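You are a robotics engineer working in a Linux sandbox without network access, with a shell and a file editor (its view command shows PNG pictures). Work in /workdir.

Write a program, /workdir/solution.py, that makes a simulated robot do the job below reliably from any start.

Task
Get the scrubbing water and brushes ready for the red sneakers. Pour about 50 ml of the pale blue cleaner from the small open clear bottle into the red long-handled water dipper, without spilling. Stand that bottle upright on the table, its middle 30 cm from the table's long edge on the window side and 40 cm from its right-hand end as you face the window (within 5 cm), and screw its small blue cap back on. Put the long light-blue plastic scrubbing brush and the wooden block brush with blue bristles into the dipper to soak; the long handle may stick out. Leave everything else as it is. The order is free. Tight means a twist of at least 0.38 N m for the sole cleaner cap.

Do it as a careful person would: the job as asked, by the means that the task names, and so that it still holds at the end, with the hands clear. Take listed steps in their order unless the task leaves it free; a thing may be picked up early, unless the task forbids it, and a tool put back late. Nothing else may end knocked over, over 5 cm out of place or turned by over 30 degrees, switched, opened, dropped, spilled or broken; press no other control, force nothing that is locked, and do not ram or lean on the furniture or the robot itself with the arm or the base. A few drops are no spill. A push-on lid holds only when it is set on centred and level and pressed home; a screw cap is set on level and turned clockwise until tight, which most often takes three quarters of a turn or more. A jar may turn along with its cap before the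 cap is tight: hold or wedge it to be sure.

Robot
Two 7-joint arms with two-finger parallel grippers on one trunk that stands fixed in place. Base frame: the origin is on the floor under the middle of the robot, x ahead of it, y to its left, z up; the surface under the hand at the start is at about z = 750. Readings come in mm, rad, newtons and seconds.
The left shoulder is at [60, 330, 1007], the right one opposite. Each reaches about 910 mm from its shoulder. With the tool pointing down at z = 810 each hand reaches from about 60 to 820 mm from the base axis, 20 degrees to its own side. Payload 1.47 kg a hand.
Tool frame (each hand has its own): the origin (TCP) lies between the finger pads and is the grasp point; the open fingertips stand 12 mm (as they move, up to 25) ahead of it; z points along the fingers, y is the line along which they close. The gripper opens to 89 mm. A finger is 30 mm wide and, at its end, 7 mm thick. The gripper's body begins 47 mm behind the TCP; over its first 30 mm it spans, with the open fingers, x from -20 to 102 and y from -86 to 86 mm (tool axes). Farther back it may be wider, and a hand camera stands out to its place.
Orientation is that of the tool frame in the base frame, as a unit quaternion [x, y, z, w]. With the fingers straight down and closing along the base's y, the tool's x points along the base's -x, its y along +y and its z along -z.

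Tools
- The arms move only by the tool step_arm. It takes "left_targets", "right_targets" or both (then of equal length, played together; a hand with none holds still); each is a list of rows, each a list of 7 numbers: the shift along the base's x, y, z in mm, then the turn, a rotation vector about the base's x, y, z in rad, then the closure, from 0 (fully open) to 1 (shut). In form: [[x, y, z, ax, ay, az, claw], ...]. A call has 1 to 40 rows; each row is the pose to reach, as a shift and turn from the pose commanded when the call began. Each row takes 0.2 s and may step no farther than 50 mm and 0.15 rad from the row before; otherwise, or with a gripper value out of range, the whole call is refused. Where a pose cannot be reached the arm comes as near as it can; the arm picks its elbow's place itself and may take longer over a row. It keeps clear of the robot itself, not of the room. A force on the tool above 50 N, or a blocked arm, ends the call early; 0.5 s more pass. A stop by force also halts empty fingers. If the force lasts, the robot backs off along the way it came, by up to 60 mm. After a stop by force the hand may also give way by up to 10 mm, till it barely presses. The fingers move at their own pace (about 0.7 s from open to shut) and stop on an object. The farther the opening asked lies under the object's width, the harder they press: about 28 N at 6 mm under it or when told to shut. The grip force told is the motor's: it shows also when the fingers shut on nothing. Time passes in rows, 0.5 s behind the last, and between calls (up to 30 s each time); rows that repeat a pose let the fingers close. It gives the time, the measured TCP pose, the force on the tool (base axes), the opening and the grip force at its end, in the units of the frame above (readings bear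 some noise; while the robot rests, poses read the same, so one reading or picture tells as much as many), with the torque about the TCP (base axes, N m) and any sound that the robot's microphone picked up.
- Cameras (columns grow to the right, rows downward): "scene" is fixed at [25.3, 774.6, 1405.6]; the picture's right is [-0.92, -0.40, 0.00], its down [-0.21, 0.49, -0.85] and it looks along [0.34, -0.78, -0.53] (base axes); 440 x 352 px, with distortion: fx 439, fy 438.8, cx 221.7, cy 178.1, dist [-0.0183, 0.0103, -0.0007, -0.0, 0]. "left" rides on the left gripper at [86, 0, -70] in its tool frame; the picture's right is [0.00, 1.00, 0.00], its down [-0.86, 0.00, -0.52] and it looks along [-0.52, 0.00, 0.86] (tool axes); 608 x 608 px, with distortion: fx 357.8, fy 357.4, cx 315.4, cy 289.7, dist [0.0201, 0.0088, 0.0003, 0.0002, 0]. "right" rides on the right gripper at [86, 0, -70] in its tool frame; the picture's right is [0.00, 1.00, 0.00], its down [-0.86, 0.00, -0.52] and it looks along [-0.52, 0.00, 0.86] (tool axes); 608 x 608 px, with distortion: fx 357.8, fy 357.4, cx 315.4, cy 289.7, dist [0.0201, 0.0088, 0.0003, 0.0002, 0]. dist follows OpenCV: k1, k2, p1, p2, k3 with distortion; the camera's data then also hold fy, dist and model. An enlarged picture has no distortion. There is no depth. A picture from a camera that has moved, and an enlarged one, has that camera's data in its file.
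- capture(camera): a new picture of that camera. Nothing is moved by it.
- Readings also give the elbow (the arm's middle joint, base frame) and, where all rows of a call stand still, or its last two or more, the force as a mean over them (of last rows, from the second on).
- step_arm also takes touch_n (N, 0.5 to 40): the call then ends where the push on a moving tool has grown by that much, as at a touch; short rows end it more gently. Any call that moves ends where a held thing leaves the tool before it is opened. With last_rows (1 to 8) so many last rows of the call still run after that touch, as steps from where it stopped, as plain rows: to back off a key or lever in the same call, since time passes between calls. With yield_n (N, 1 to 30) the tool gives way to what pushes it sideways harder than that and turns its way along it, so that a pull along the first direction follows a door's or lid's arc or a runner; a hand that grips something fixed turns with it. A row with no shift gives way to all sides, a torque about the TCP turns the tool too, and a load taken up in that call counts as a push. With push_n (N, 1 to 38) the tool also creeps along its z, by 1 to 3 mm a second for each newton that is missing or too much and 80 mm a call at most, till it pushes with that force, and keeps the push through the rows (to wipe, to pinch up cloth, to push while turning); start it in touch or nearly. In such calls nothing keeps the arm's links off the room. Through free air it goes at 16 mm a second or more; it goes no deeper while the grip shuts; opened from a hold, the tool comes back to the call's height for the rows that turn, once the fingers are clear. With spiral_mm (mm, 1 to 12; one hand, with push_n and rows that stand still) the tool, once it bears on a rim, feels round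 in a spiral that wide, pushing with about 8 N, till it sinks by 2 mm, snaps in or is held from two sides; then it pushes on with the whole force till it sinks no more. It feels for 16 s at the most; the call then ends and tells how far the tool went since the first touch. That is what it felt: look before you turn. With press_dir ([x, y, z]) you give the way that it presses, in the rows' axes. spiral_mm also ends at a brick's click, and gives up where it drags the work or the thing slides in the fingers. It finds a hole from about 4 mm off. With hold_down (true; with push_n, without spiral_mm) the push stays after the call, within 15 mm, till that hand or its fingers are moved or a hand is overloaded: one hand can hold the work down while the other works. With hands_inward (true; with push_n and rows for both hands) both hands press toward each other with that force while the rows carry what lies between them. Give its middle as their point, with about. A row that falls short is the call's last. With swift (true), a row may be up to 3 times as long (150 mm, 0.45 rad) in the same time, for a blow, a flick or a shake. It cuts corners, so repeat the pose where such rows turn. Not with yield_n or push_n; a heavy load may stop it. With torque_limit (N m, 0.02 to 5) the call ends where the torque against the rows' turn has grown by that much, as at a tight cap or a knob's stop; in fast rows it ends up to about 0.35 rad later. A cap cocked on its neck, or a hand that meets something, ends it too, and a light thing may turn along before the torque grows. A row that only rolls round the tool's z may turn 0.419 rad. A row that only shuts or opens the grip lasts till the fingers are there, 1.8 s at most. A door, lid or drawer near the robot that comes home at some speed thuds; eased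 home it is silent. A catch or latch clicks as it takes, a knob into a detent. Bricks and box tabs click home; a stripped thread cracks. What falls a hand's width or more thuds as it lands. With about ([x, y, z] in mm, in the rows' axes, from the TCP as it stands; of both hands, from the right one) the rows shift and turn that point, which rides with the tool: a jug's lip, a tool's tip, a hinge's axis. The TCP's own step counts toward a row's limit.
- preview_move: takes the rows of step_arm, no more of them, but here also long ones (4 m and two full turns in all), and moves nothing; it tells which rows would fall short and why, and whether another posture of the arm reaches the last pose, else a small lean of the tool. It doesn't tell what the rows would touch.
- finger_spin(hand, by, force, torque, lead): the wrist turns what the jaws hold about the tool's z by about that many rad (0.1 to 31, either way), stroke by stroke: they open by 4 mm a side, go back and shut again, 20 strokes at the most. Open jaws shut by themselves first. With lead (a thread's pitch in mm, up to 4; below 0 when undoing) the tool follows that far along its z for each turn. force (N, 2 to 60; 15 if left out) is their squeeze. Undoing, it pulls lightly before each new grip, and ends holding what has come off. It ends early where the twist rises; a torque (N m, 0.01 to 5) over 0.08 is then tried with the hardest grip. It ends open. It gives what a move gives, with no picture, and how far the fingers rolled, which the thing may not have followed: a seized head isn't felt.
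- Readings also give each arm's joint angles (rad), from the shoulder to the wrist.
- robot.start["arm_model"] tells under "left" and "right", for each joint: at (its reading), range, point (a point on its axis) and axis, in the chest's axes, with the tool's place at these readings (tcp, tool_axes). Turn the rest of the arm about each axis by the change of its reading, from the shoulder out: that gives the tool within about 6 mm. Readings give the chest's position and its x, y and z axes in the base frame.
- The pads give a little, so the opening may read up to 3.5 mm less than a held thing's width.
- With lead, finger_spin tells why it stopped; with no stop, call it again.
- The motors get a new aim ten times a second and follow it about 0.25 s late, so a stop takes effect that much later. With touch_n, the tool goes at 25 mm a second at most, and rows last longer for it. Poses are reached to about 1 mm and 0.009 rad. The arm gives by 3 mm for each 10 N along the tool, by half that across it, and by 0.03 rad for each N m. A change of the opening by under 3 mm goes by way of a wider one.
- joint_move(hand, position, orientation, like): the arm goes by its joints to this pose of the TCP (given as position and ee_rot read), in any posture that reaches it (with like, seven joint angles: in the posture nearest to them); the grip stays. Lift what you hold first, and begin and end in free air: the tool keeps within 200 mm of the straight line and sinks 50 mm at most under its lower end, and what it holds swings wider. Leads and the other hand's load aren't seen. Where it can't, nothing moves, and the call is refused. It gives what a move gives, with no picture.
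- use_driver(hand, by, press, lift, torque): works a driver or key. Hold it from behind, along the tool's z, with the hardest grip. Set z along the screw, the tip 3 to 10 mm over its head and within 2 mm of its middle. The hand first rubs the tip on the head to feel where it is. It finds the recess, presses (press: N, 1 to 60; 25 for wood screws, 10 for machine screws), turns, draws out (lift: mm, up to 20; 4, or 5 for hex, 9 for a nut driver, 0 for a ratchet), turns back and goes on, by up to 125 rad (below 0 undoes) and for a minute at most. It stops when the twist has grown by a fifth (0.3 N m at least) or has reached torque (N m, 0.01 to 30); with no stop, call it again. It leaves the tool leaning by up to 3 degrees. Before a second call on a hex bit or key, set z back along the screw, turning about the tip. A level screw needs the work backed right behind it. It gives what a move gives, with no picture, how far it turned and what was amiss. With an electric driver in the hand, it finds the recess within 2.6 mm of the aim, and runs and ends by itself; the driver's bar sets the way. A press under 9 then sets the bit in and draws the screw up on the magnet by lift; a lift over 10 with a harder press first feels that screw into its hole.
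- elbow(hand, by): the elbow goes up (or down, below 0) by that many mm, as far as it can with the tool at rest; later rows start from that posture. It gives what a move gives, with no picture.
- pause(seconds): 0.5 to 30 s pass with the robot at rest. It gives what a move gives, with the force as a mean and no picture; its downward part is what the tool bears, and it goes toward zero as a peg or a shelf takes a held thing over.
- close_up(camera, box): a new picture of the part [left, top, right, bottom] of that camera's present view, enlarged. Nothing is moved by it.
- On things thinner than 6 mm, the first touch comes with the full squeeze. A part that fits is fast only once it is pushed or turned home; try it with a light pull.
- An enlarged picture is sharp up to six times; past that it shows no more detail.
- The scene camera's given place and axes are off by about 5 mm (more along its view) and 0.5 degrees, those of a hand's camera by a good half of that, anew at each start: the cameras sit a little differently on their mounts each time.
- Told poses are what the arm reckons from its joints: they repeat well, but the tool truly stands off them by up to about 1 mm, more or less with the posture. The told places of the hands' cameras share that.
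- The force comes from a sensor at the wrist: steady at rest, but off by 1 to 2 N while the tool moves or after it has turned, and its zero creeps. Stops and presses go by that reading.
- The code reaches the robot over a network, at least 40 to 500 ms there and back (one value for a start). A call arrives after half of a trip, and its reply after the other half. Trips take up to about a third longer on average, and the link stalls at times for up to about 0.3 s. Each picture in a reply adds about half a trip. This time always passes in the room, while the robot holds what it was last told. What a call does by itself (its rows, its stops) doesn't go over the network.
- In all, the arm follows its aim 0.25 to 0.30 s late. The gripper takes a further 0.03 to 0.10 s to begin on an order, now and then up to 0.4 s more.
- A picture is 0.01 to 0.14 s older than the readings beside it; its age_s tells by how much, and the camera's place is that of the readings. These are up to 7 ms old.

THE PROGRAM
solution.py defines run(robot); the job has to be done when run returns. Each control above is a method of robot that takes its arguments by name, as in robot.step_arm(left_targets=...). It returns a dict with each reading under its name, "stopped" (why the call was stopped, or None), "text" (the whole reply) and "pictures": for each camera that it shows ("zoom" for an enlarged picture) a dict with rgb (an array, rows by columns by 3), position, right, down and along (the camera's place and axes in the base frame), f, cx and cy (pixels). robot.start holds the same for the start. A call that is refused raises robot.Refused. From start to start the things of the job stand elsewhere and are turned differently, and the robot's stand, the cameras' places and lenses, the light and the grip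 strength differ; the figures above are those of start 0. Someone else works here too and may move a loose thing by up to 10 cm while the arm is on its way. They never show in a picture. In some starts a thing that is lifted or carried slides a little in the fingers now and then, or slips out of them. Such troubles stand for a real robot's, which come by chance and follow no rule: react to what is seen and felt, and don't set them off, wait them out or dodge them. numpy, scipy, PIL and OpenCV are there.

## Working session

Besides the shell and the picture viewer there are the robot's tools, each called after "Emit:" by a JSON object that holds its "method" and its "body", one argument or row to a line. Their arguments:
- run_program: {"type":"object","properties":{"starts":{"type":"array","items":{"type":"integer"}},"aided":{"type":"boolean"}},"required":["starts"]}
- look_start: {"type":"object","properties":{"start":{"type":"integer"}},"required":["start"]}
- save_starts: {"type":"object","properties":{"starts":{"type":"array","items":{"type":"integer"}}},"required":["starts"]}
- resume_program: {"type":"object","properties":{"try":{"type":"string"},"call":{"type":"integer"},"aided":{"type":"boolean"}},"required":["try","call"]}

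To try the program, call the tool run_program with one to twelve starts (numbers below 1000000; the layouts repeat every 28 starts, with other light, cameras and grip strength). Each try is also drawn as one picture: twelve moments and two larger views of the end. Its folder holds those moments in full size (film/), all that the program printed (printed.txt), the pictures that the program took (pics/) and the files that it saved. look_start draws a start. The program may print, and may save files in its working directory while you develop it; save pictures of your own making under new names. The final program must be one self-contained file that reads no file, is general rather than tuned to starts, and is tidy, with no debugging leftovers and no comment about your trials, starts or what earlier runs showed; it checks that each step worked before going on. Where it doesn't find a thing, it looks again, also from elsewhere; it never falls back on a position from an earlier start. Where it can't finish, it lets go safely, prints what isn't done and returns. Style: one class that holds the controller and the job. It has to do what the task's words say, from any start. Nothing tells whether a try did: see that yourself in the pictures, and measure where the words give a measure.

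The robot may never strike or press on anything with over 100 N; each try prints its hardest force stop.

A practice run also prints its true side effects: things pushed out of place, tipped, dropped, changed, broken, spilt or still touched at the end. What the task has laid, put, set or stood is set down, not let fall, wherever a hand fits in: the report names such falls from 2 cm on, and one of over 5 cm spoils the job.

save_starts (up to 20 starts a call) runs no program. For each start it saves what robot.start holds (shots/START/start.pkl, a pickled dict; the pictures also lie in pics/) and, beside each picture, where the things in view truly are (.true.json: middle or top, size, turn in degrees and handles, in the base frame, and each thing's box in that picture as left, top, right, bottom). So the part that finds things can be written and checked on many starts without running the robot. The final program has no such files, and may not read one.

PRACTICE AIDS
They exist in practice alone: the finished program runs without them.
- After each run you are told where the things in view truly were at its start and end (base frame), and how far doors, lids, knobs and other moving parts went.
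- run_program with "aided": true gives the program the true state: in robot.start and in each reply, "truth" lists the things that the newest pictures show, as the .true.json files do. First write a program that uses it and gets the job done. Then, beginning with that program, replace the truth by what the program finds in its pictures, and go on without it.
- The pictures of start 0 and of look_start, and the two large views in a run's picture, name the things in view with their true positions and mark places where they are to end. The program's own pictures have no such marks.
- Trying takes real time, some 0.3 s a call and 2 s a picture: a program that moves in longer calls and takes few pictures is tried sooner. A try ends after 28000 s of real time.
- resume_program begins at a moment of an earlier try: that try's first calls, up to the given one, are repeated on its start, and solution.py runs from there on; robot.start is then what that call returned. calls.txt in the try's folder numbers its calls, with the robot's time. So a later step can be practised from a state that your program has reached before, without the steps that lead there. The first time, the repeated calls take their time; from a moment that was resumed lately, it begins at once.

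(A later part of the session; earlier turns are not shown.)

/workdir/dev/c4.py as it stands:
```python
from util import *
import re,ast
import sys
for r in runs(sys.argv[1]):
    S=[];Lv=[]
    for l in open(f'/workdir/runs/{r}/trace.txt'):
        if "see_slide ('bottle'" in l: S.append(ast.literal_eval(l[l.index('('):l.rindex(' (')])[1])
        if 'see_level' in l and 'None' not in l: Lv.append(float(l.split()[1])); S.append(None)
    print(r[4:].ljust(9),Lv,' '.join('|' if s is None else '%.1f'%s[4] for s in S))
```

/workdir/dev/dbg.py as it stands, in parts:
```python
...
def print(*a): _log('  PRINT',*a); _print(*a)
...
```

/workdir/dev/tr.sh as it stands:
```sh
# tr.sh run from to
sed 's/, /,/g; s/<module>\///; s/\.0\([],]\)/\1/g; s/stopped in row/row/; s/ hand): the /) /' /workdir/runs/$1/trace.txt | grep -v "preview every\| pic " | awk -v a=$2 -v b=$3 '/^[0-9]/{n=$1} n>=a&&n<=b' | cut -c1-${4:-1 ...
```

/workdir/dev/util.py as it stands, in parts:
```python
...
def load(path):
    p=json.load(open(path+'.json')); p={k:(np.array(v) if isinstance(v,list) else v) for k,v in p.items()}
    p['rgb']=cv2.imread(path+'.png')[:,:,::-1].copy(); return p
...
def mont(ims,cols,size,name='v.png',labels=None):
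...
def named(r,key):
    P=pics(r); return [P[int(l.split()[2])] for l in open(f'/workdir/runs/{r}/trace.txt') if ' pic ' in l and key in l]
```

Emit:
{"method": "run_program", "body": {
  "starts": [120,121,122,123,124,125,126,127,128,129,130,131]
}}

```text
start 120: the program ran to its end; ended at 315 s after 188 calls; force stops 0; side effects: none; picture: runs/031_start120/film.png
truly, at the start (base frame, mm): sole cleaner bottle middle [541.0, -196.0, 808.0], turned 49.0 degrees; red water dipper middle [318.0, -91.0, 812.0], turned -125.0 degrees; right table top top [556.0, -430.0, 750.0], turned -90.0 degrees; blue scrubbing brush middle [339.0, 147.0, 765.0], turned -111.0 degrees; blue-bristled block brush middle [245.0, 70.0, 771.0], turned -90.0 degrees; soap pump middle [449.0, 52.0, 912.0], slid to -0.0 (shut 0.0, open 10.0); pump top middle [448.0, 56.0, 823.0], turned -90.0 degrees; white spray cap middle [539.0, 18.0, 867.0], turned -102.0 degrees; soap pump bottle middle [448.0, 56.0, 813.0], turned -90.0 degrees; white cleaner spray button middle [542.0, 61.0, 856.0], slid to -0.0 (shut 0.0, open 4.0); clear spray cap middle [542.0, 61.0, 848.0], turned -90.0 degrees; waterproofing spray can middle [539.0, 18.0, 805.0], turned -102.0 degrees; white cleaner spray middle [542.0, 61.0, 798.0], turned -90.0 degrees
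truly, at the end (base frame, mm): sole cleaner bottle middle [605.0, -269.0, 808.0], turned -5.0 degrees; red water dipper middle [318.0, -91.0, 812.0], turned -125.0 degrees; right table top top [556.0, -430.0, 750.0], turned -90.0 degrees; blue scrubbing brush middle [317.0, -6.0, 873.0], turned 113.0 degrees; blue-bristled block brush middle [372.0, -26.0, 818.0], turned 123.0 degrees; soap pump middle [449.0, 52.0, 912.0], slid to -0.0 (shut 0.0, open 10.0); pump top middle [448.0, 56.0, 823.0], turned -90.0 degrees; glass jar middle [615.0, -465.0, 836.0], turned -90.0 degrees; small spray bottle trigger middle [790.0, -571.0, 930.0], turned to -0.0 degrees (shut 0.0, open 20.0); sole cleaner cap middle [605.0, -269.0, 862.0], turned -169.0 degrees; white spray cap middle [539.0, 18.0, 867.0], turned -102.0 degrees; soap pump bottle middle [448.0, 56.0, 813.0], turned -90.0 degrees; white cleaner spray button middle [542.0, 61.0, 856.0], slid to -0.0 (shut 0.0, open 4.0); clear spray cap middle [542.0, 61.0, 848.0], turned -90.0 degrees; waterproofing spray can middle [539.0, 18.0, 805.0], turned -102.0 degrees; white cleaner spray middle [542.0, 61.0, 798.0], turned -90.0 degrees
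truly, parts that move: soap pump slides from 0 (shut) to 10 (open) mm: -0 at the start, -0 to -0 on the way, -0 at the end; white cleaner spray button slides from 0 (shut) to 4 (open) mm: -0 at the start, -0 to -0 on the way, -0 at the end; small spray bottle trigger turns from 0 (shut) to 20 (open) degrees: -0 at the start, -0 to -0 on the way, -0 at the end
Mishap: the bottle slipped out of the right hand.
Poured about 47 ml of the cleaner.
The cap is tight after 352 degrees.
The block brush is in the dipper.
The long brush is in the dipper.
The job is done.

start 121: the program ran to its end; ended at 292 s after 162 calls; force stops 0; side effects: none; picture: runs/031_start121/film.png
truly, at the start (base frame, mm): sole cleaner bottle middle [555.0, -139.0, 808.0], turned -14.0 degrees; red water dipper middle [368.0, -41.0, 812.0], turned -125.0 degrees; right table top top [606.0, -380.0, 750.0], turned -90.0 degrees; blue scrubbing brush middle [389.0, 197.0, 765.0], turned -111.0 degrees; blue-bristled block brush middle [295.0, 120.0, 771.0], turned -90.0 degrees; soap pump middle [499.0, 102.0, 912.0], slid to -0.0 (shut 0.0, open 10.0); pump top middle [498.0, 106.0, 823.0], turned -90.0 degrees; white spray cap middle [589.0, 68.0, 867.0], turned -102.0 degrees; soap pump bottle middle [498.0, 106.0, 813.0], turned -90.0 degrees; white cleaner spray button middle [592.0, 111.0, 856.0], slid to -0.0 (shut 0.0, open 4.0); clear spray cap middle [592.0, 111.0, 848.0], turned -90.0 degrees; waterproofing spray can middle [589.0, 68.0, 805.0], turned -102.0 degrees; white cleaner spray middle [592.0, 111.0, 798.0], turned -90.0 degrees; sole cleaner cap middle [520.0, -230.0, 757.0], turned -90.0 degrees; right red sneaker middle [535.0, 353.0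, 801.0], turned -41.0 degrees; phone middle [396.0, -352.0, 755.0], turned -95.0 degrees
truly, at the end (base frame, mm): sole cleaner bottle middle [657.0, -217.0, 808.0], turned -42.0 degrees; red water dipper middle [369.0, -42.0, 812.0], turned -124.0 degrees; right table top top [606.0, -380.0, 750.0], turned -90.0 degrees; blue scrubbing brush middle [373.0, 48.0, 872.0], turned 107.0 degrees; blue-bristled block brush middle [421.0, 24.0, 820.0], turned 125.0 degrees; soap pump middle [499.0, 102.0, 912.0], slid to -0.0 (shut 0.0, open 10.0); pump top middle [498.0, 106.0, 823.0], turned -90.0 degrees; glass jar middle [665.0, -415.0, 836.0], turned -90.0 degrees; small spray bottle trigger middle [839.0, -521.0, 930.0], turned to -0.0 degrees (shut 0.0, open 20.0); sole cleaner cap middle [657.0, -217.0, 862.0], turned -166.0 degrees; white spray cap middle [589.0, 68.0, 867.0], turned -102.0 degrees; soap pump bottle middle [498.0, 106.0, 813.0], turned -90.0 degrees; white cleaner spray button middle [592.0, 111.0, 856.0], slid to -0.0 (shut 0.0, open 4.0); clear spray cap middle [592.0, 111.0, 848.0], turned -90.0 degrees; waterproofing spray can middle [589.0, 68.0, 805.0], turned -102.0 degrees; white cleaner spray middle [592.0, 111.0, 798.0], turned -90.0 degrees
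truly, parts that move: soap pump slides from 0 (shut) to 10 (open) mm: -0 at the start, -0 to -0 on the way, -0 at the end; white cleaner spray button slides from 0 (shut) to 4 (open) mm: -0 at the start, -0 to -0 on the way, -0 at the end; small spray bottle trigger turns from 0 (shut) to 20 (open) degrees: -0 at the start, -0 to -0 on the way, -0 at the end
Poured about 49 ml of the cleaner.
The cap is tight after 353 degrees.
The block brush is in the dipper.
The long brush is in the dipper.
The job is done.

start 122: the program ran to its end; ended at 265 s after 160 calls; force stops 0; side effects: none; picture: runs/031_start122/film.png
truly, at the start (base frame, mm): sole cleaner bottle middle [631.0, -59.0, 808.0], turned 18.0 degrees; red water dipper middle [318.0, 9.0, 812.0], turned -125.0 degrees; right table top top [556.0, -330.0, 750.0], turned -90.0 degrees; blue scrubbing brush middle [339.0, 247.0, 765.0], turned -111.0 degrees; blue-bristled block brush middle [245.0, 170.0, 771.0], turned -90.0 degrees; soap pump middle [449.0, 152.0, 912.0], slid to -0.0 (shut 0.0, open 10.0); pump top middle [448.0, 156.0, 823.0], turned -90.0 degrees; sole cleaner cap middle [470.0, -180.0, 757.0], turned -90.0 degrees; white spray cap middle [539.0, 118.0, 867.0], turned -102.0 degrees; white cleaner spray button middle [542.0, 161.0, 856.0], slid to -0.0 (shut 0.0, open 4.0); phone middle [346.0, -302.0, 755.0], turned -95.0 degrees; clear spray cap middle [542.0, 161.0, 848.0], turned -90.0 degrees; soap pump bottle middle [448.0, 156.0, 813.0], turned -90.0 degrees; waterproofing spray can middle [539.0, 118.0, 805.0], turned -102.0 degrees; glass jar middle [615.0, -365.0, 836.0], turned -90.0 degrees; white cleaner spray middle [542.0, 161.0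, 798.0], turned -90.0 degrees
truly, at the end (base frame, mm): sole cleaner bottle middle [603.0, -165.0, 808.0], turned 0.0 degrees; red water dipper middle [318.0, 9.0, 812.0], turned -125.0 degrees; right table top top [556.0, -330.0, 750.0], turned -90.0 degrees; blue scrubbing brush middle [325.0, 96.0, 871.0], turned 109.0 degrees; blue-bristled block brush middle [368.0, 79.0, 820.0], turned 139.0 degrees; soap pump middle [449.0, 152.0, 912.0], slid to -0.0 (shut 0.0, open 10.0); pump top middle [448.0, 156.0, 823.0], turned -90.0 degrees; glass jar middle [615.0, -365.0, 836.0], turned -90.0 degrees; small spray bottle trigger middle [789.0, -471.0, 930.0], turned to -0.0 degrees (shut 0.0, open 20.0); sole cleaner cap middle [603.0, -165.0, 862.0], turned -178.0 degrees; white spray cap middle [539.0, 118.0, 867.0], turned -102.0 degrees; soap pump bottle middle [448.0, 156.0, 813.0], turned -90.0 degrees; white cleaner spray button middle [542.0, 161.0, 856.0], slid to -0.0 (shut 0.0, open 4.0); clear spray cap middle [542.0, 161.0, 848.0], turned -90.0 degrees; waterproofing spray can middle [539.0, 118.0, 805.0], turned -102.0 degrees; white cleaner spray middle [542.0, 161.0, 798.0], turned -90.0 degrees
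truly, parts that move: soap pump slides from 0 (shut) to 10 (open) mm: -0 at the start, -0 to -0 on the way, -0 at the end; white cleaner spray button slides from 0 (shut) to 4 (open) mm: -0 at the start, -0 to -0 on the way, -0 at the end; small spray bottle trigger turns from 0 (shut) to 20 (open) degrees: -0 at the start, -0 to -0 on the way, -0 at the end
Poured about 48 ml of the cleaner.
The cap is tight after 352 degrees.
The block brush is in the dipper.
The long brush is in the dipper.
The job is done.

start 123: the program ran to its end; ended at 282 s after 160 calls; force stops 0; side effects: none; picture: runs/031_start123/film.png
truly, at the start (base frame, mm): sole cleaner bottle middle [600.0, -159.0, 808.0], turned -110.0 degrees; red water dipper middle [318.0, -91.0, 812.0], turned -125.0 degrees; right table top top [556.0, -430.0, 750.0], turned -90.0 degrees; blue scrubbing brush middle [339.0, 147.0, 765.0], turned -111.0 degrees; blue-bristled block brush middle [245.0, 70.0, 771.0], turned -90.0 degrees; soap pump middle [449.0, 52.0, 912.0], slid to -0.0 (shut 0.0, open 10.0); pump top middle [448.0, 56.0, 823.0], turned -90.0 degrees; white spray cap middle [539.0, 18.0, 867.0], turned -102.0 degrees; sole cleaner cap middle [470.0, -280.0, 757.0], turned -90.0 degrees; white cleaner spray button middle [542.0, 61.0, 856.0], slid to -0.0 (shut 0.0, open 4.0); clear spray cap middle [542.0, 61.0, 848.0], turned -90.0 degrees; phone middle [346.0, -402.0, 755.0], turned -95.0 degrees; soap pump bottle middle [448.0, 56.0, 813.0], turned -90.0 degrees; glass jar middle [615.0, -465.0, 836.0], turned -90.0 degrees; waterproofing spray can middle [539.0, 18.0, 805.0], turned -102.0 degrees; white cleaner spray middle [542.0, 61.0, 798.0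], turned -90.0 degrees
truly, at the end (base frame, mm): sole cleaner bottle middle [611.0, -273.0, 808.0], turned -123.0 degrees; red water dipper middle [319.0, -91.0, 812.0], turned -125.0 degrees; right table top top [556.0, -430.0, 750.0], turned -90.0 degrees; blue scrubbing brush middle [314.0, -17.0, 872.0], turned 128.0 degrees; blue-bristled block brush middle [367.0, -21.0, 821.0], turned 149.0 degrees; soap pump middle [449.0, 52.0, 912.0], slid to -0.0 (shut 0.0, open 10.0); pump top middle [448.0, 56.0, 823.0], turned -90.0 degrees; glass jar middle [615.0, -465.0, 836.0], turned -90.0 degrees; small spray bottle trigger middle [789.0, -571.0, 930.0], turned to -0.0 degrees (shut 0.0, open 20.0); sole cleaner cap middle [611.0, -273.0, 862.0], turned -169.0 degrees; white spray cap middle [539.0, 18.0, 867.0], turned -102.0 degrees; soap pump bottle middle [448.0, 56.0, 813.0], turned -90.0 degrees; white cleaner spray button middle [542.0, 61.0, 856.0], slid to -0.0 (shut 0.0, open 4.0); clear spray cap middle [542.0, 61.0, 848.0], turned -90.0 degrees; waterproofing spray can middle [539.0, 18.0, 805.0], turned -102.0 degrees; white cleaner spray middle [542.0, 61.0, 798.0], turned -90.0 degrees
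truly, parts that move: soap pump slides from 0 (shut) to 10 (open) mm: -0 at the start, -0 to -0 on the way, -0 at the end; white cleaner spray button slides from 0 (shut) to 4 (open) mm: -0 at the start, -0 to -0 on the way, -0 at the end; small spray bottle trigger turns from 0 (shut) to 20 (open) degrees: -0 at the start, -0 to -0 on the way, -0 at the end
Poured about 47 ml of the cleaner.
The cap is tight after 353 degrees.
The block brush is in the dipper.
The long brush is in the dipper.
The job is done.

start 124: the program ran to its end; ended at 284 s after 155 calls; force stops 0; side effects: none; picture: runs/031_start124/film.png
truly, at the start (base frame, mm): sole cleaner bottle middle [612.0, -181.0, 808.0], turned 25.0 degrees; red water dipper middle [368.0, -91.0, 812.0], turned -125.0 degrees; right table top top [606.0, -430.0, 750.0], turned -90.0 degrees; blue scrubbing brush middle [389.0, 147.0, 765.0], turned -111.0 degrees; blue-bristled block brush middle [295.0, 70.0, 771.0], turned -90.0 degrees; soap pump middle [499.0, 52.0, 912.0], slid to -0.0 (shut 0.0, open 10.0); pump top middle [498.0, 56.0, 823.0], turned -90.0 degrees; white spray cap middle [589.0, 18.0, 867.0], turned -102.0 degrees; soap pump bottle middle [498.0, 56.0, 813.0], turned -90.0 degrees; white cleaner spray button middle [592.0, 61.0, 856.0], slid to -0.0 (shut 0.0, open 4.0); clear spray cap middle [592.0, 61.0, 848.0], turned -90.0 degrees; right red sneaker middle [535.0, 304.0, 801.0], turned -41.0 degrees; waterproofing spray can middle [589.0, 18.0, 805.0], turned -102.0 degrees; white cleaner spray middle [592.0, 61.0, 798.0], turned -90.0 degrees
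truly, at the end (base frame, mm): sole cleaner bottle middle [657.0, -274.0, 808.0], turned -6.0 degrees; red water dipper middle [368.0, -91.0, 812.0], turned -125.0 degrees; right table top top [606.0, -430.0, 750.0], turned -90.0 degrees; blue scrubbing brush middle [362.0, -26.0, 871.0], turned 138.0 degrees; blue-bristled block brush middle [418.0, -19.0, 818.0], turned 148.0 degrees; soap pump middle [499.0, 52.0, 912.0], slid to -0.0 (shut 0.0, open 10.0); pump top middle [498.0, 56.0, 823.0], turned -90.0 degrees; glass jar middle [665.0, -465.0, 836.0], turned -90.0 degrees; small spray bottle trigger middle [840.0, -571.0, 930.0], turned to -0.0 degrees (shut 0.0, open 20.0); sole cleaner cap middle [657.0, -274.0, 862.0], turned -167.0 degrees; white spray cap middle [589.0, 18.0, 867.0], turned -102.0 degrees; soap pump bottle middle [498.0, 56.0, 813.0], turned -90.0 degrees; white cleaner spray button middle [592.0, 61.0, 856.0], slid to -0.0 (shut 0.0, open 4.0); clear spray cap middle [592.0, 61.0, 848.0], turned -90.0 degrees; waterproofing spray can middle [589.0, 18.0, 805.0], turned -102.0 degrees; white cleaner spray middle [592.0, 61.0, 798.0], turned -90.0 degrees
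truly, parts that move: soap pump slides from 0 (shut) to 10 (open) mm: -0 at the start, -0 to -0 on the way, -0 at the end; white cleaner spray button slides from 0 (shut) to 4 (open) mm: -0 at the start, -0 to -0 on the way, -0 at the end; small spray bottle trigger turns from 0 (shut) to 20 (open) degrees: -0 at the start, -0 to -0 on the way, -0 at the end
Poured about 50 ml of the cleaner.
The cap is tight after 353 degrees.
The block brush is in the dipper.
The long brush is in the dipper.
The job is done.

start 125: the program ran to its end; ended at 309 s after 160 calls; force stops 0; side effects: none; picture: runs/031_start125/film.png
truly, at the start (base frame, mm): sole cleaner bottle middle [628.0, -89.0, 808.0], turned 2.0 degrees; red water dipper middle [318.0, 9.0, 812.0], turned -125.0 degrees; right table top top [556.0, -330.0, 750.0], turned -90.0 degrees; blue scrubbing brush middle [339.0, 247.0, 765.0], turned -111.0 degrees; blue-bristled block brush middle [245.0, 170.0, 771.0], turned -90.0 degrees; soap pump middle [449.0, 152.0, 912.0], slid to -0.0 (shut 0.0, open 10.0); pump top middle [448.0, 156.0, 823.0], turned -90.0 degrees; white spray cap middle [539.0, 118.0, 867.0], turned -102.0 degrees; white cleaner spray button middle [542.0, 161.0, 856.0], slid to -0.0 (shut 0.0, open 4.0); soap pump bottle middle [448.0, 156.0, 813.0], turned -90.0 degrees; clear spray cap middle [542.0, 161.0, 848.0], turned -90.0 degrees; waterproofing spray can middle [539.0, 118.0, 805.0], turned -102.0 degrees; white cleaner spray middle [542.0, 161.0, 798.0], turned -90.0 degrees; right red sneaker middle [485.0, 403.0, 801.0], turned -41.0 degrees; sole cleaner cap middle [470.0, -180.0, 757.0], turned -90.0 degrees; phone middle [346.0, -302.0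, 755.0], turned -95.0 degrees
truly, at the end (base frame, mm): sole cleaner bottle middle [605.0, -170.0, 808.0], turned -5.0 degrees; red water dipper middle [318.0, 9.0, 812.0], turned -125.0 degrees; right table top top [556.0, -330.0, 750.0], turned -90.0 degrees; blue scrubbing brush middle [315.0, 87.0, 872.0], turned 125.0 degrees; blue-bristled block brush middle [367.0, 79.0, 821.0], turned 141.0 degrees; soap pump middle [449.0, 152.0, 912.0], slid to -0.0 (shut 0.0, open 10.0); pump top middle [448.0, 156.0, 823.0], turned -90.0 degrees; glass jar middle [615.0, -365.0, 836.0], turned -90.0 degrees; small spray bottle trigger middle [789.0, -471.0, 930.0], turned to -0.0 degrees (shut 0.0, open 20.0); sole cleaner cap middle [605.0, -170.0, 862.0], turned -173.0 degrees; white spray cap middle [539.0, 118.0, 867.0], turned -102.0 degrees; soap pump bottle middle [448.0, 156.0, 813.0], turned -90.0 degrees; white cleaner spray button middle [542.0, 161.0, 856.0], slid to -0.0 (shut 0.0, open 4.0); clear spray cap middle [542.0, 161.0, 848.0], turned -90.0 degrees; waterproofing spray can middle [539.0, 118.0, 805.0], turned -102.0 degrees; white cleaner spray middle [542.0, 161.0, 798.0], turned -90.0 degrees
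truly, parts that move: soap pump slides from 0 (shut) to 10 (open) mm: -0 at the start, -0 to -0 on the way, -0 at the end; white cleaner spray button slides from 0 (shut) to 4 (open) mm: -0 at the start, -0 to -0 on the way, -0 at the end; small spray bottle trigger turns from 0 (shut) to 20 (open) degrees: -0 at the start, -0 to -0 on the way, -0 at the end
Poured about 48 ml of the cleaner.
The cap is tight after 354 degrees.
The block brush is in the dipper.
The long brush is in the dipper.
The job is done.

start 126: the program ran to its end; ended at 267 s after 160 calls; force stops 0; side effects: none; picture: runs/031_start126/film.png
truly, at the start (base frame, mm): sole cleaner bottle middle [679.0, -137.0, 808.0], turned 71.0 degrees; red water dipper middle [318.0, -41.0, 812.0], turned -125.0 degrees; right table top top [556.0, -380.0, 750.0], turned -90.0 degrees; blue scrubbing brush middle [339.0, 197.0, 765.0], turned -111.0 degrees; blue-bristled block brush middle [245.0, 120.0, 771.0], turned -90.0 degrees; soap pump middle [449.0, 102.0, 912.0], slid to -0.0 (shut 0.0, open 10.0); pump top middle [448.0, 106.0, 823.0], turned -90.0 degrees; white spray cap middle [539.0, 68.0, 867.0], turned -102.0 degrees; white cleaner spray button middle [542.0, 111.0, 856.0], slid to -0.0 (shut 0.0, open 4.0); clear spray cap middle [542.0, 111.0, 848.0], turned -90.0 degrees; soap pump bottle middle [448.0, 106.0, 813.0], turned -90.0 degrees; sole cleaner cap middle [470.0, -230.0, 757.0], turned -90.0 degrees; phone middle [346.0, -352.0, 755.0], turned -95.0 degrees; waterproofing spray can middle [539.0, 68.0, 805.0], turned -102.0 degrees; white cleaner spray middle [542.0, 111.0, 798.0], turned -90.0 degrees; right red sneaker middle [485.0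, 353.0, 801.0], turned -41.0 degrees
truly, at the end (base frame, mm): sole cleaner bottle middle [610.0, -213.0, 808.0], turned 67.0 degrees; red water dipper middle [318.0, -41.0, 812.0], turned -125.0 degrees; right table top top [556.0, -380.0, 750.0], turned -90.0 degrees; blue scrubbing brush middle [330.0, 49.0, 871.0], turned 103.0 degrees; blue-bristled block brush middle [372.0, 25.0, 820.0], turned 125.0 degrees; soap pump middle [449.0, 102.0, 912.0], slid to -0.0 (shut 0.0, open 10.0); pump top middle [448.0, 106.0, 823.0], turned -90.0 degrees; glass jar middle [615.0, -415.0, 836.0], turned -90.0 degrees; small spray bottle trigger middle [789.0, -521.0, 930.0], turned to -0.0 degrees (shut 0.0, open 20.0); sole cleaner cap middle [610.0, -213.0, 862.0], turned -169.0 degrees; white spray cap middle [539.0, 68.0, 867.0], turned -102.0 degrees; soap pump bottle middle [448.0, 106.0, 813.0], turned -90.0 degrees; white cleaner spray button middle [542.0, 111.0, 856.0], slid to -0.0 (shut 0.0, open 4.0); clear spray cap middle [542.0, 111.0, 848.0], turned -90.0 degrees; waterproofing spray can middle [539.0, 68.0, 805.0], turned -102.0 degrees; white cleaner spray middle [542.0, 111.0, 798.0], turned -90.0 degrees
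truly, parts that move: soap pump slides from 0 (shut) to 10 (open) mm: -0 at the start, -0 to -0 on the way, -0 at the end; white cleaner spray button slides from 0 (shut) to 4 (open) mm: -0 at the start, -0 to -0 on the way, -0 at the end; small spray bottle trigger turns from 0 (shut) to 20 (open) degrees: -0 at the start, -0 to -0 on the way, -0 at the end
Poured about 48 ml of the cleaner.
The cap is tight after 353 degrees.
The block brush is in the dipper.
The long brush is in the dipper.
The job is done.

start 127: the program ran to its end; ended at 286 s after 160 calls; force stops 0; side effects: none; picture: runs/031_start127/film.png
truly, at the start (base frame, mm): sole cleaner bottle middle [638.0, -197.0, 808.0], turned 65.0 degrees; red water dipper middle [318.0, -91.0, 812.0], turned -125.0 degrees; right table top top [556.0, -430.0, 750.0], turned -90.0 degrees; blue scrubbing brush middle [339.0, 147.0, 765.0], turned -111.0 degrees; blue-bristled block brush middle [245.0, 70.0, 771.0], turned -90.0 degrees; soap pump middle [449.0, 52.0, 912.0], slid to -0.0 (shut 0.0, open 10.0); pump top middle [448.0, 56.0, 823.0], turned -90.0 degrees; white spray cap middle [539.0, 18.0, 867.0], turned -102.0 degrees; white cleaner spray button middle [542.0, 61.0, 856.0], slid to -0.0 (shut 0.0, open 4.0); clear spray cap middle [542.0, 61.0, 848.0], turned -90.0 degrees; soap pump bottle middle [448.0, 56.0, 813.0], turned -90.0 degrees; waterproofing spray can middle [539.0, 18.0, 805.0], turned -102.0 degrees; white cleaner spray middle [542.0, 61.0, 798.0], turned -90.0 degrees; right red sneaker middle [485.0, 303.0, 801.0], turned -41.0 degrees; sole cleaner cap middle [470.0, -280.0, 757.0], turned -90.0 degrees; phone middle [346.0, -402.0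, 755.0], turned -95.0 degrees
truly, at the end (base frame, mm): sole cleaner bottle middle [611.0, -266.0, 808.0], turned 66.0 degrees; red water dipper middle [318.0, -91.0, 812.0], turned -125.0 degrees; right table top top [556.0, -430.0, 750.0], turned -90.0 degrees; blue scrubbing brush middle [323.0, -6.0, 871.0], turned 111.0 degrees; blue-bristled block brush middle [371.0, -25.0, 820.0], turned 126.0 degrees; soap pump middle [449.0, 52.0, 912.0], slid to -0.0 (shut 0.0, open 10.0); pump top middle [448.0, 56.0, 823.0], turned -90.0 degrees; glass jar middle [615.0, -465.0, 836.0], turned -90.0 degrees; small spray bottle trigger middle [789.0, -571.0, 930.0], turned to -0.0 degrees (shut 0.0, open 20.0); sole cleaner cap middle [611.0, -266.0, 862.0], turned -169.0 degrees; white spray cap middle [539.0, 18.0, 867.0], turned -102.0 degrees; soap pump bottle middle [448.0, 56.0, 813.0], turned -90.0 degrees; white cleaner spray button middle [542.0, 61.0, 856.0], slid to -0.0 (shut 0.0, open 4.0); clear spray cap middle [542.0, 61.0, 848.0], turned -90.0 degrees; waterproofing spray can middle [539.0, 18.0, 805.0], turned -102.0 degrees; white cleaner spray middle [542.0, 61.0, 798.0], turned -90.0 degrees
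truly, parts that move: soap pump slides from 0 (shut) to 10 (open) mm: -0 at the start, -0 to -0 on the way, -0 at the end; white cleaner spray button slides from 0 (shut) to 4 (open) mm: -0 at the start, -0 to -0 on the way, -0 at the end; small spray bottle trigger turns from 0 (shut) to 20 (open) degrees: -0 at the start, -0 to -0 on the way, -0 at the end
Poured about 48 ml of the cleaner.
The cap is tight after 354 degrees.
The block brush is in the dipper.
The long brush is in the dipper.
The job is done.

start 128: the program ran to its end; ended at 270 s after 160 calls; force stops 0; side effects: none; picture: runs/031_start128/film.png
truly, at the start (base frame, mm): sole cleaner bottle middle [666.0, -106.0, 808.0], turned -53.0 degrees; red water dipper middle [318.0, -41.0, 812.0], turned -125.0 degrees; right table top top [556.0, -380.0, 750.0], turned -90.0 degrees; blue scrubbing brush middle [339.0, 197.0, 765.0], turned -111.0 degrees; blue-bristled block brush middle [245.0, 120.0, 771.0], turned -90.0 degrees; soap pump middle [449.0, 102.0, 912.0], slid to -0.0 (shut 0.0, open 10.0); pump top middle [448.0, 106.0, 823.0], turned -90.0 degrees; white spray cap middle [539.0, 68.0, 867.0], turned -102.0 degrees; white cleaner spray button middle [542.0, 111.0, 856.0], slid to -0.0 (shut 0.0, open 4.0); clear spray cap middle [542.0, 111.0, 848.0], turned -90.0 degrees; soap pump bottle middle [448.0, 106.0, 813.0], turned -90.0 degrees; waterproofing spray can middle [539.0, 68.0, 805.0], turned -102.0 degrees; white cleaner spray middle [542.0, 111.0, 798.0], turned -90.0 degrees; right red sneaker middle [485.0, 353.0, 801.0], turned -41.0 degrees; sole cleaner cap middle [470.0, -230.0, 757.0], turned -90.0 degrees; phone middle [346.0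, -352.0, 755.0], turned -95.0 degrees
truly, at the end (base frame, mm): sole cleaner bottle middle [609.0, -210.0, 808.0], turned -75.0 degrees; red water dipper middle [319.0, -42.0, 812.0], turned -124.0 degrees; right table top top [556.0, -380.0, 750.0], turned -90.0 degrees; blue scrubbing brush middle [318.0, 44.0, 874.0], turned 112.0 degrees; blue-bristled block brush middle [372.0, 24.0, 818.0], turned 124.0 degrees; soap pump middle [449.0, 102.0, 912.0], slid to -0.0 (shut 0.0, open 10.0); pump top middle [448.0, 106.0, 823.0], turned -90.0 degrees; glass jar middle [615.0, -415.0, 836.0], turned -90.0 degrees; sole cleaner cap middle [609.0, -210.0, 862.0], turned -166.0 degrees; small spray bottle trigger middle [789.0, -521.0, 930.0], turned to -0.0 degrees (shut 0.0, open 20.0); white spray cap middle [539.0, 68.0, 867.0], turned -102.0 degrees; soap pump bottle middle [448.0, 106.0, 813.0], turned -90.0 degrees; white cleaner spray button middle [542.0, 111.0, 856.0], slid to -0.0 (shut 0.0, open 4.0); clear spray cap middle [542.0, 111.0, 848.0], turned -90.0 degrees; waterproofing spray can middle [539.0, 68.0, 805.0], turned -102.0 degrees; white cleaner spray middle [542.0, 111.0, 798.0], turned -90.0 degrees
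truly, parts that move: soap pump slides from 0 (shut) to 10 (open) mm: -0 at the start, -0 to -0 on the way, -0 at the end; white cleaner spray button slides from 0 (shut) to 4 (open) mm: -0 at the start, -0 to -0 on the way, -0 at the end; small spray bottle trigger turns from 0 (shut) to 20 (open) degrees: -0 at the start, -0 to -0 on the way, -0 at the end
Poured about 49 ml of the cleaner.
The cap is tight after 353 degrees.
The block brush is in the dipper.
The long brush is in the dipper.
The job is done.

start 129: the program ran to its end; ended at 316 s after 197 calls; force stops 0; side effects: none; picture: runs/031_start129/film.png
truly, at the start (base frame, mm): sole cleaner bottle middle [556.0, -159.0, 808.0], turned 41.0 degrees; red water dipper middle [318.0, -41.0, 812.0], turned -125.0 degrees; right table top top [556.0, -380.0, 750.0], turned -90.0 degrees; blue scrubbing brush middle [339.0, 197.0, 765.0], turned -111.0 degrees; blue-bristled block brush middle [245.0, 120.0, 771.0], turned -90.0 degrees; soap pump middle [449.0, 102.0, 912.0], slid to -0.0 (shut 0.0, open 10.0); pump top middle [448.0, 106.0, 823.0], turned -90.0 degrees; white spray cap middle [539.0, 68.0, 867.0], turned -102.0 degrees; white cleaner spray button middle [542.0, 111.0, 856.0], slid to -0.0 (shut 0.0, open 4.0); clear spray cap middle [542.0, 111.0, 848.0], turned -90.0 degrees; soap pump bottle middle [448.0, 106.0, 813.0], turned -90.0 degrees; sole cleaner cap middle [470.0, -230.0, 757.0], turned -90.0 degrees; phone middle [346.0, -352.0, 755.0], turned -95.0 degrees; waterproofing spray can middle [539.0, 68.0, 805.0], turned -102.0 degrees; white cleaner spray middle [542.0, 111.0, 798.0], turned -90.0 degrees
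truly, at the end (base frame, mm): sole cleaner bottle middle [609.0, -213.0, 808.0], turned 19.0 degrees; red water dipper middle [318.0, -41.0, 812.0], turned -125.0 degrees; right table top top [556.0, -380.0, 750.0], turned -90.0 degrees; blue scrubbing brush middle [323.0, 38.0, 869.0], turned 125.0 degrees; blue-bristled block brush middle [376.0, 30.0, 817.0], turned 127.0 degrees; soap pump middle [449.0, 102.0, 912.0], slid to -0.0 (shut 0.0, open 10.0); pump top middle [448.0, 106.0, 823.0], turned -90.0 degrees; glass jar middle [615.0, -415.0, 836.0], turned -90.0 degrees; small spray bottle trigger middle [789.0, -521.0, 930.0], turned to -0.0 degrees (shut 0.0, open 20.0); white spray cap middle [539.0, 68.0, 867.0], turned -102.0 degrees; soap pump bottle middle [448.0, 106.0, 813.0], turned -90.0 degrees; white cleaner spray button middle [542.0, 111.0, 856.0], slid to -0.0 (shut 0.0, open 4.0); clear spray cap middle [542.0, 111.0, 848.0], turned -90.0 degrees; waterproofing spray can middle [539.0, 68.0, 805.0], turned -102.0 degrees; white cleaner spray middle [542.0, 111.0, 798.0], turned -90.0 degrees; sole cleaner cap middle [470.0, -230.0, 757.0], turned -90.0 degrees
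truly, parts that move: soap pump slides from 0 (shut) to 10 (open) mm: -0 at the start, -0 to -0 on the way, -0 at the end; white cleaner spray button slides from 0 (shut) to 4 (open) mm: -0 at the start, -0 to -0 on the way, -0 at the end; small spray bottle trigger turns from 0 (shut) to 20 (open) degrees: -0 at the start, -0 to -0 on the way, -0 at the end
Poured about 59 ml of the cleaner.
Mishap: the cap is not where it was.
Mishap: the cap is not where it was.
Mishap: the cap is not where it was.
Mishap: the cap is not where it was.
Mishap: the cap is not where it was.
The block brush is in the dipper.
The long brush is in the dipper.
Not done: screwing the cap on.

start 130: the program ran to its end; ended at 278 s after 155 calls; force stops 0; side effects: none; picture: runs/031_start130/film.png
truly, at the start (base frame, mm): sole cleaner bottle middle [700.0, -157.0, 808.0], turned -10.0 degrees; red water dipper middle [368.0, -41.0, 812.0], turned -125.0 degrees; right table top top [606.0, -380.0, 750.0], turned -90.0 degrees; blue scrubbing brush middle [389.0, 197.0, 765.0], turned -111.0 degrees; blue-bristled block brush middle [295.0, 120.0, 771.0], turned -90.0 degrees; soap pump middle [499.0, 102.0, 912.0], slid to -0.0 (shut 0.0, open 10.0); pump top middle [498.0, 106.0, 823.0], turned -90.0 degrees; white spray cap middle [589.0, 68.0, 867.0], turned -102.0 degrees; soap pump bottle middle [498.0, 106.0, 813.0], turned -90.0 degrees; white cleaner spray button middle [592.0, 111.0, 856.0], slid to -0.0 (shut 0.0, open 4.0); clear spray cap middle [592.0, 111.0, 848.0], turned -90.0 degrees; sole cleaner cap middle [520.0, -230.0, 757.0], turned -90.0 degrees; phone middle [396.0, -352.0, 755.0], turned -95.0 degrees; waterproofing spray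 can middle [589.0, 68.0, 805.0], turned -102.0 degrees; white cleaner spray middle [592.0, 111.0, 798.0], turned -90.0 degrees; right red sneaker middle [535.0, 353.0, 801.0], turned -41.0 degrees
truly, at the end (base frame, mm): sole cleaner bottle middle [648.0, -212.0, 808.0], turned -10.0 degrees; red water dipper middle [368.0, -41.0, 812.0], turned -125.0 degrees; right table top top [606.0, -380.0, 750.0], turned -90.0 degrees; blue scrubbing brush middle [363.0, 28.0, 872.0], turned 136.0 degrees; blue-bristled block brush middle [416.0, 29.0, 820.0], turned 152.0 degrees; soap pump middle [499.0, 102.0, 912.0], slid to -0.0 (shut 0.0, open 10.0); pump top middle [498.0, 106.0, 823.0], turned -90.0 degrees; glass jar middle [665.0, -415.0, 836.0], turned -90.0 degrees; sole cleaner cap middle [648.0, -212.0, 862.0], turned -165.0 degrees; small spray bottle trigger middle [839.0, -521.0, 930.0], turned to -0.0 degrees (shut 0.0, open 20.0); white spray cap middle [589.0, 68.0, 867.0], turned -102.0 degrees; soap pump bottle middle [498.0, 106.0, 813.0], turned -90.0 degrees; white cleaner spray button middle [592.0, 111.0, 856.0], slid to -0.0 (shut 0.0, open 4.0); clear spray cap middle [592.0, 111.0, 848.0], turned -90.0 degrees; waterproofing spray can middle [589.0, 68.0, 805.0], turned -102.0 degrees; white cleaner spray middle [592.0, 111.0, 798.0], turned -90.0 degrees
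truly, parts that move: soap pump slides from 0 (shut) to 10 (open) mm: -0 at the start, -0 to -0 on the way, -0 at the end; white cleaner spray button slides from 0 (shut) to 4 (open) mm: -0 at the start, -0 to -0 on the way, -0 at the end; small spray bottle trigger turns from 0 (shut) to 20 (open) degrees: -0 at the start, -0 to -0 on the way, -0 at the end
Poured about 49 ml of the cleaner.
The cap is tight after 352 degrees.
The block brush is in the dipper.
The long brush is in the dipper.
The job is done.

start 131: the program ran to its end; ended at 268 s after 160 calls; force stops 0; side effects: none; picture: runs/031_start131/film.png
truly, at the start (base frame, mm): sole cleaner bottle middle [582.0, -157.0, 808.0], turned -43.0 degrees; red water dipper middle [318.0, -41.0, 812.0], turned -125.0 degrees; right table top top [556.0, -380.0, 750.0], turned -90.0 degrees; blue scrubbing brush middle [339.0, 197.0, 765.0], turned -111.0 degrees; blue-bristled block brush middle [245.0, 120.0, 771.0], turned -90.0 degrees; soap pump middle [449.0, 102.0, 912.0], slid to -0.0 (shut 0.0, open 10.0); pump top middle [448.0, 106.0, 823.0], turned -90.0 degrees; white spray cap middle [539.0, 68.0, 867.0], turned -102.0 degrees; white cleaner spray button middle [542.0, 111.0, 856.0], slid to -0.0 (shut 0.0, open 4.0); clear spray cap middle [542.0, 111.0, 848.0], turned -90.0 degrees; soap pump bottle middle [448.0, 106.0, 813.0], turned -90.0 degrees; waterproofing spray can middle [539.0, 68.0, 805.0], turned -102.0 degrees; white cleaner spray middle [542.0, 111.0, 798.0], turned -90.0 degrees; sole cleaner cap middle [470.0, -230.0, 757.0], turned -90.0 degrees; phone middle [346.0, -352.0, 755.0], turned -95.0 degrees; right red sneaker middle [485.0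, 353.0, 801.0], turned -41.0 degrees
truly, at the end (base frame, mm): sole cleaner bottle middle [612.0, -217.0, 808.0], turned -61.0 degrees; red water dipper middle [318.0, -41.0, 812.0], turned -125.0 degrees; right table top top [556.0, -380.0, 750.0], turned -90.0 degrees; blue scrubbing brush middle [325.0, 37.0, 868.0], turned 129.0 degrees; blue-bristled block brush middle [367.0, 34.0, 816.0], turned 151.0 degrees; soap pump middle [449.0, 102.0, 912.0], slid to -0.0 (shut 0.0, open 10.0); pump top middle [448.0, 106.0, 823.0], turned -90.0 degrees; glass jar middle [615.0, -415.0, 836.0], turned -90.0 degrees; small spray bottle trigger middle [789.0, -521.0, 930.0], turned to -0.0 degrees (shut 0.0, open 20.0); sole cleaner cap middle [612.0, -217.0, 862.0], turned -166.0 degrees; white spray cap middle [539.0, 68.0, 867.0], turned -102.0 degrees; soap pump bottle middle [448.0, 106.0, 813.0], turned -90.0 degrees; white cleaner spray button middle [542.0, 111.0, 856.0], slid to -0.0 (shut 0.0, open 4.0); clear spray cap middle [542.0, 111.0, 848.0], turned -90.0 degrees; waterproofing spray can middle [539.0, 68.0, 805.0], turned -102.0 degrees; white cleaner spray middle [542.0, 111.0, 798.0], turned -90.0 degrees
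truly, parts that move: soap pump slides from 0 (shut) to 10 (open) mm: -0 at the start, -0 to -0 on the way, -0 at the end; white cleaner spray button slides from 0 (shut) to 4 (open) mm: -0 at the start, -0 to -0 on the way, -0 at the end; small spray bottle trigger turns from 0 (shut) to 20 (open) degrees: -0 at the start, -0 to -0 on the way, -0 at the end
Poured about 46 ml of the cleaner.
The cap is tight after 353 degrees.
The block brush is in the dipper.
The long brush is in the dipper.
The job is done.
```

```bash
cd /workdir/dev; python3 c4.py 031; sh tr.sh 031_start129 12 70 200 | grep -v "rate_routes\|choose \[" | head -70; python3 - <<'E'
from util import *
r='031_start129'
L=named(r,'pick_cap')[:2]+named(r,'pour_cleaner/approach')[-1:]+named(r,'pour_cleaner/stand_bottle/look')[-1:]
print(L)
mont([load(l)['rgb'] for l in L],2,560)
E
```

```text
start120  [73.5, 73.5, 73.75, 39.25] | | -0.3 | -0.5 -0.3 -0.6 -0.3 -0.1 -0.3 |
start121  [73.25, 73.25, 37.75] | | -0.4 -0.5 -0.6 -0.4 -0.4 -0.4 |
start122  [72.25, 72.25, 37.5] | | -0.1 -0.1 -0.1 -0.3 -0.1 -0.2 |
start123  [72.75, 72.75, 38.75] | | 0.0 -0.0 -0.2 -0.1 -0.0 -0.2 |
start124  [73.75, 73.75, 38.0] | | -0.1 -0.2 0.1 -0.1 0.2 0.3 |
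start125  [71.75, 71.75, 37.0] | | -0.2 -0.4 -0.5 -1.4 -1.5 -1.4 |
start126  [73.5, 73.5, 39.0] | | -0.0 -0.2 -0.3 -1.4 -1.7 -1.3 |
start127  [72.5, 72.5, 37.5] | | -0.4 -0.4 -0.1 -0.1 -0.3 -0.2 |
start128  [72.25, 72.25, 37.0] | | -0.1 0.1 -0.0 0.2 -0.1 -0.5 |
start129  [73.25, 73.25, 31.0] | | -7.3 -7.3 -7.4 -1.6 -1.4 -1.5 |
start130  [72.25, 72.25, 36.75] | | -0.9 -1.0 -0.6 -0.9 -1.0 -1.2 |
start131  [73.75, 73.75, 40.5] | | -0.5 -0.6 -0.3 -0.5 -0.5 -0.2 |
12 24.0 go_to/choose/swing_to l [350,210.2,1149.4] F [0.8,2.3,3.2] T [-0.16,0.3,-0.17] w 88.8 0.0 q [0.2,-1,0,2.4,0.2,1.2,-0.4]  
     survey ({'bottle': {'at': [556.3,-160.8,750],'foot': [560,-157.7,750.3],'share': 0.93},'cap': {'at': [469.9,-232.5,750],'foot': [475.2,-228,750],'share': 0.68,'hollow': 0.0},'dipper': {'at': [357
14 26.9 go_to/choose/swing_to l [285.2,213.6,1150] F [1.4,2.4,3.1] T [0,0.26,-0.2] w 88.8 0.1 q [-0.2,-1.1,-0,2.5,0.7,1.6,-1.3]  
     still_there ('dipper',True,{'at': [359.5,11.8,750],'foot': [359.5,11.8,757],'share': 0.96}) (0.2s)
16 32.7 approach/choose/swing_to r [518.6,-247.1,1060.4] F [1.1,-1.7,-0.4] T [0.17,0.09,0.28] w 88.8 0.1 q [-0.1,-0.2,-0.2,2.3,1.3,1.2,-2.1]  
18 34.3 pour_cleaner/approach/move r [520,-246.7,909.9] F [1.1,-1.7,0.1] T [0.11,0.11,0.27] w 72.0 0.0 q [-0.1,0.1,-0.2,2.4,1.5,1.2,-2.5]  
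     still_there ('bottle',True,{'at': [559.5,-150.2,750],'foot': [559.5,-150.2,743],'share': 1.0}) (0.2s)
20 35.7 pour_cleaner/approach/move r [522.3,-237,828.5] F [1.5,-1.8,-0.1] T [0.1,0.12,0.32] w 72.0 0.0 q [-0.1,0.4,-0.2,2.4,1.6,1.2,-2.7]  
     still_there ('bottle',True,{'at': [559.5,-150.7,750],'foot': [559.5,-150.7,743.8],'share': 1.0}) (0.1s)
     see_level 73.25 (0.1s)
     see_level 73.25 (0.1s)
22 37.9 pour_cleaner/lift_bottle/move r [559.6,-150.6,795.7] F [1.2,-1.5,0.1] T [0.08,0.12,0.25] w 72.0 0.0 q [0,0.5,-0,2.2,1.8,1.1,-2.7]  
23 39.7 lift_bottle/take/grip r [559.8,-150.2,796.1] F [0.7,-1.4,2.5] T [0.07,0.15,0.28] w 42.4 27.4 q [0,0.5,-0,2.2,1.8,1.1,-2.7]  
     see_slide ('bottle',[2.9,0.7,-4.6,0.4,-7.3],0.83) (0.3s)
25 44.1 pour_cleaner/lift_bottle/move r [559.2,-151.2,984.3] F [1,-1.4,-1.6] T [0.16,0.07,0.23] w 42.4 27.9 q [0.1,0,-0,2.3,1.6,1,-2.3]  
     see_slide ('bottle',[2.9,0.9,-4.3,0.9,-7.3],0.89) (0.0s)
28 48.5 pour/choose/move r [340,-57.3,985.7] F [0.2,-1.2,-2.2] T [0.13,0.17,-0.13] w 42.4 27.3 q [0.2,0.3,0.1,1.9,0.8,1.9,-2.5]  
     see_slide ('bottle',[2.3,-0.2,-4.4,0.1,-7.4],0.82) (0.4s)
     still_there ('dipper',True,{'at': [359.4,11.9,750],'foot': [359.4,11.9,757],'share': 0.96}) (0.2s)
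31 53.1 pour_cleaner/pour/move r [329.6,-88.9,938.6] F [0.9,0.7,-1.8] T [-0.11,0.13,0.08] w 42.4 27.4 q [0.3,0.5,0.1,1.7,0.5,2.1,-1.5]  
     still_there ('dipper',True,{'at': [359.3,11.9,750],'foot': [359.3,11.9,757],'share': 0.96}) (0.2s)
33 62.2 pour_cleaner/pour/move r [328.7,-88.7,936.9] F [1,0.6,-1.4] T [-0.11,0.14,0.05] w 42.4 27.4 q [0.4,0.6,0.1,1.7,0.5,2.1,-1.5]  
34 65.0 pour_cleaner/pour/move r [339.1,-57.3,985.8] F [-0.4,-1.2,-1.9] T [0.13,0.14,-0.16] w 42.4 27.5 q [0.1,0.3,0.2,1.9,0.7,1.9,-2.5]  
36 69.5 stand_bottle/choose/move r [609.6,-212,986.2] F [2,-1,-0.5] T [0.06,0.19,0.32] w 42.4 27.5 q [-0,0,0,2.3,1.9,0.7,-2.3]  
     see_slide ('bottle',[-2.7,0.6,-10.3,-0.5,-1.6],0.74) (0.4s)
38 71.8 pour_cleaner/stand_bottle/move r [614,-208.7,863] F [1.6,-0.9,-0.9] T [0.09,0.1,0.29] w 42.4 27.3 q [0,0.4,-0,2.3,2.2,1,-2.7]  
     see_slide ('bottle',[-2.8,0.9,-11.2,0.3,-1.4],0.82) (0.4s)
40 77.5 stand_bottle/set_down/move r [614.3,-208.5,803.4] F [-0.2,0,-0.1] T [0.02,-0.02,0] w 42.4 27.5 q [-0,0.5,-0,2.3,2.2,1.1,-2.8] STOP row 22 (right) force on the tool changed by as much as was as
     see_slide ('bottle',[-3.3,0.8,-10.4,0.5,-1.5],0.82) (0.4s)
42 79.3 stand_bottle/let_go/grip r [614.3,-208.5,803.4] F [-0.2,0,-0.1] T [0.01,-0.02,-0.03] w 72.5 0.1 q [-0,0.5,-0,2.3,2.2,1.1,-2.8]  
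43 81.0 pour_cleaner/stand_bottle/move r [541.2,-278.5,829] F [0.3,0.1,0] T [-0.01,0,0.03] w 72.5 0.0 q [-0.1,0.3,-0.1,2.5,2,1.1,-2.8]  
     still_there ('bottle',True,{'at': [612.2,-209.3,750],'foot': [612.2,-209.3,754],'share': 0.71}) (0.1s)
     see_level 31.0 (0.1s)
  PRINT Poured about 59 ml of the cleaner.
45 83.3 swing_to/rise/move r [540.9,-278.5,1060.2] F [0.1,0.2,-0.6] T [0.04,-0.06,-0.02] w 72.5 0.0 q [-0.1,-0.3,-0.1,2.5,1.6,0.8,-2]  
46 85.1 go_to/choose/swing_to r [540.4,-407,1149.7] F [0.3,0.5,-0.1] T [-0.08,0,0] w 72.5 0.1 q [-0.3,0,-0.2,1.6,0.7,1.6,-1.7]  
     still_there ('bottle',True,{'at': [610.6,-208.2,750],'foot': [610.6,-208.2,743],'share': 1.0}) (0.3s)
48 88.0 approach/choose/swing_to r [469.7,-232.8,1060] F [-0.7,1.7,0] T [-0.28,-0.17,-0.03] w 72.5 0.1 q [0.2,-0.2,0,2,0,1.4,-2.4]  
50 89.5 pick_cap/approach/move r [470.5,-232.2,920.5] F [-0.4,1.7,0.2] T [-0.3,-0.13,-0.03] w 52.4 0.0 q [0.2,-0.1,0,2.3,0,0.9,-2.4]  
     still_there ('cap',True,{'at': [469.3,-229.7,750],'foot': [469.3,-229.7,750],'share': 1,'hollow': 0.0}) (0.0s)
52 91.0 pick_cap/approach/move r [469.1,-229.5,824.3] F [-0.9,1.8,0.8] T [-0.3,-0.2,-0.04] w 52.4 0.0 q [0.2,0.1,0,2.4,-0,0.7,-2.4]  
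  PRINT Mishap: the cap is not where it was.
54 92.2 clear_hands/clear_hand/grip l [285.3,213.6,1149.9] F [1.5,2.4,3.2] T [0,0.29,-0.2] w 88.8 0.0 q [-0.2,-1,-0,2.5,0.7,1.6,-1.3]  
55 94.0 clear_hand/rise/move r [468.5,-230,1060] F [-0.5,1.4,-0.7] T [-0.27,-0.12,-0.03] w 52.4 0.1 q [0.2,-0.2,0,2,0,1.4,-2.4]  
56 95.3 clear_hands/clear_hand/grip r [468.7,-229.9,1060.2] F [-0.9,1.6,0.2] T [-0.27,-0.2,-0.04] w 88.3 0.1 q [0.2,-0.2,0,2,0,1.4,-2.4]  
57 97.2 go_to/choose/swing_to l [350.1,210.1,1150.3] F [1.2,2.6,3.2] T [-0.21,0.37,-0.21] w 88.8 0.0 q [0.2,-1,0,2.4,0.2,1.2,-0.4]  
58 98.5 go_to/choose/swing_to r [340.1,-199.7,1149.7] F [-1.4,1.3,-0.1] T [-0.23,-0.26,-0.03] w 88.3 0.1 q [0.6,-0.5,-0.1,2,-0,1.7,-2.7]  
60 103.7 go_to/choose/swing_to r [560.3,-130.3,1150.4] F [1.5,1.3,1.2] T [-0.22,0.28,-0.14] w 88.3 0.1 q [0.4,-0.2,0.1,1.9,-0.3,0.9,0.6]  
62 106.3 go_to/choose/swing_to r [559.8,-440.3,1149.5] F [1.5,2,1.2] T [-0.3,0.27,-0.19] w 88.3 0.0 q [-0.3,-0.3,0,2,0.2,0.9,-0.3]  
64 110.2 go_to/choose/swing_to l [350.5,129.6,1150.7] F [0.3,0.1,0.5] T [-0.02,0.06,0.01] w 88.8 0.1 q [0.5,-0.4,0.1,1.9,0,1.6,-2.6]  
66 115.4 go_to/choose/swing_to l [520.1,100,1150.1] F [0.9,2.4,3.1] T [-0.32,0.38,-0.18] w 88.8 0.0 q [0.4,-0.2,0.2,1.9,-0.3,1,0.7]  
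68 118.2 go_to/choose/swing_to l [349.4,209.8,1149.6] F [1.2,2.7,3] T [-0.21,0.37,-0.21] w 88.8 0.1 q [0.2,-1,0,2.4,0.2,1.2,-0.4]  
     survey ({'bottle': {'at': [609.4,-212.9,750],'foot': [612.5,-211.6,743],'share': 0.76},'cap': {'at': [470,-232.4,750],'foot': [475.5,-227.6,750],'share': 0.68,'hollow': 0.0},'dipper': {'at': [357
70 121.5 go_to/choose/swing_to r [537.6,-410.7,1150.5] F [-0.1,0.7,0.4] T [-0.15,-0.03,-0.05] w 88.3 0.0 q [-0.3,0,-0.2,1.6,0.7,1.6,-1.7]  
     still_there ('bottle',True,{'at': [610.8,-208.7,750],'foot': [610.8,-208.7,743],'share': 1.0}) (0.2s)
['/workdir/runs/031_start129/pics/064_right', '/workdir/runs/031_start129/pics/066_right', '/workdir/runs/031_start129/pics/026_right', '/workdir/runs/031_start129/pics/055_right']
```

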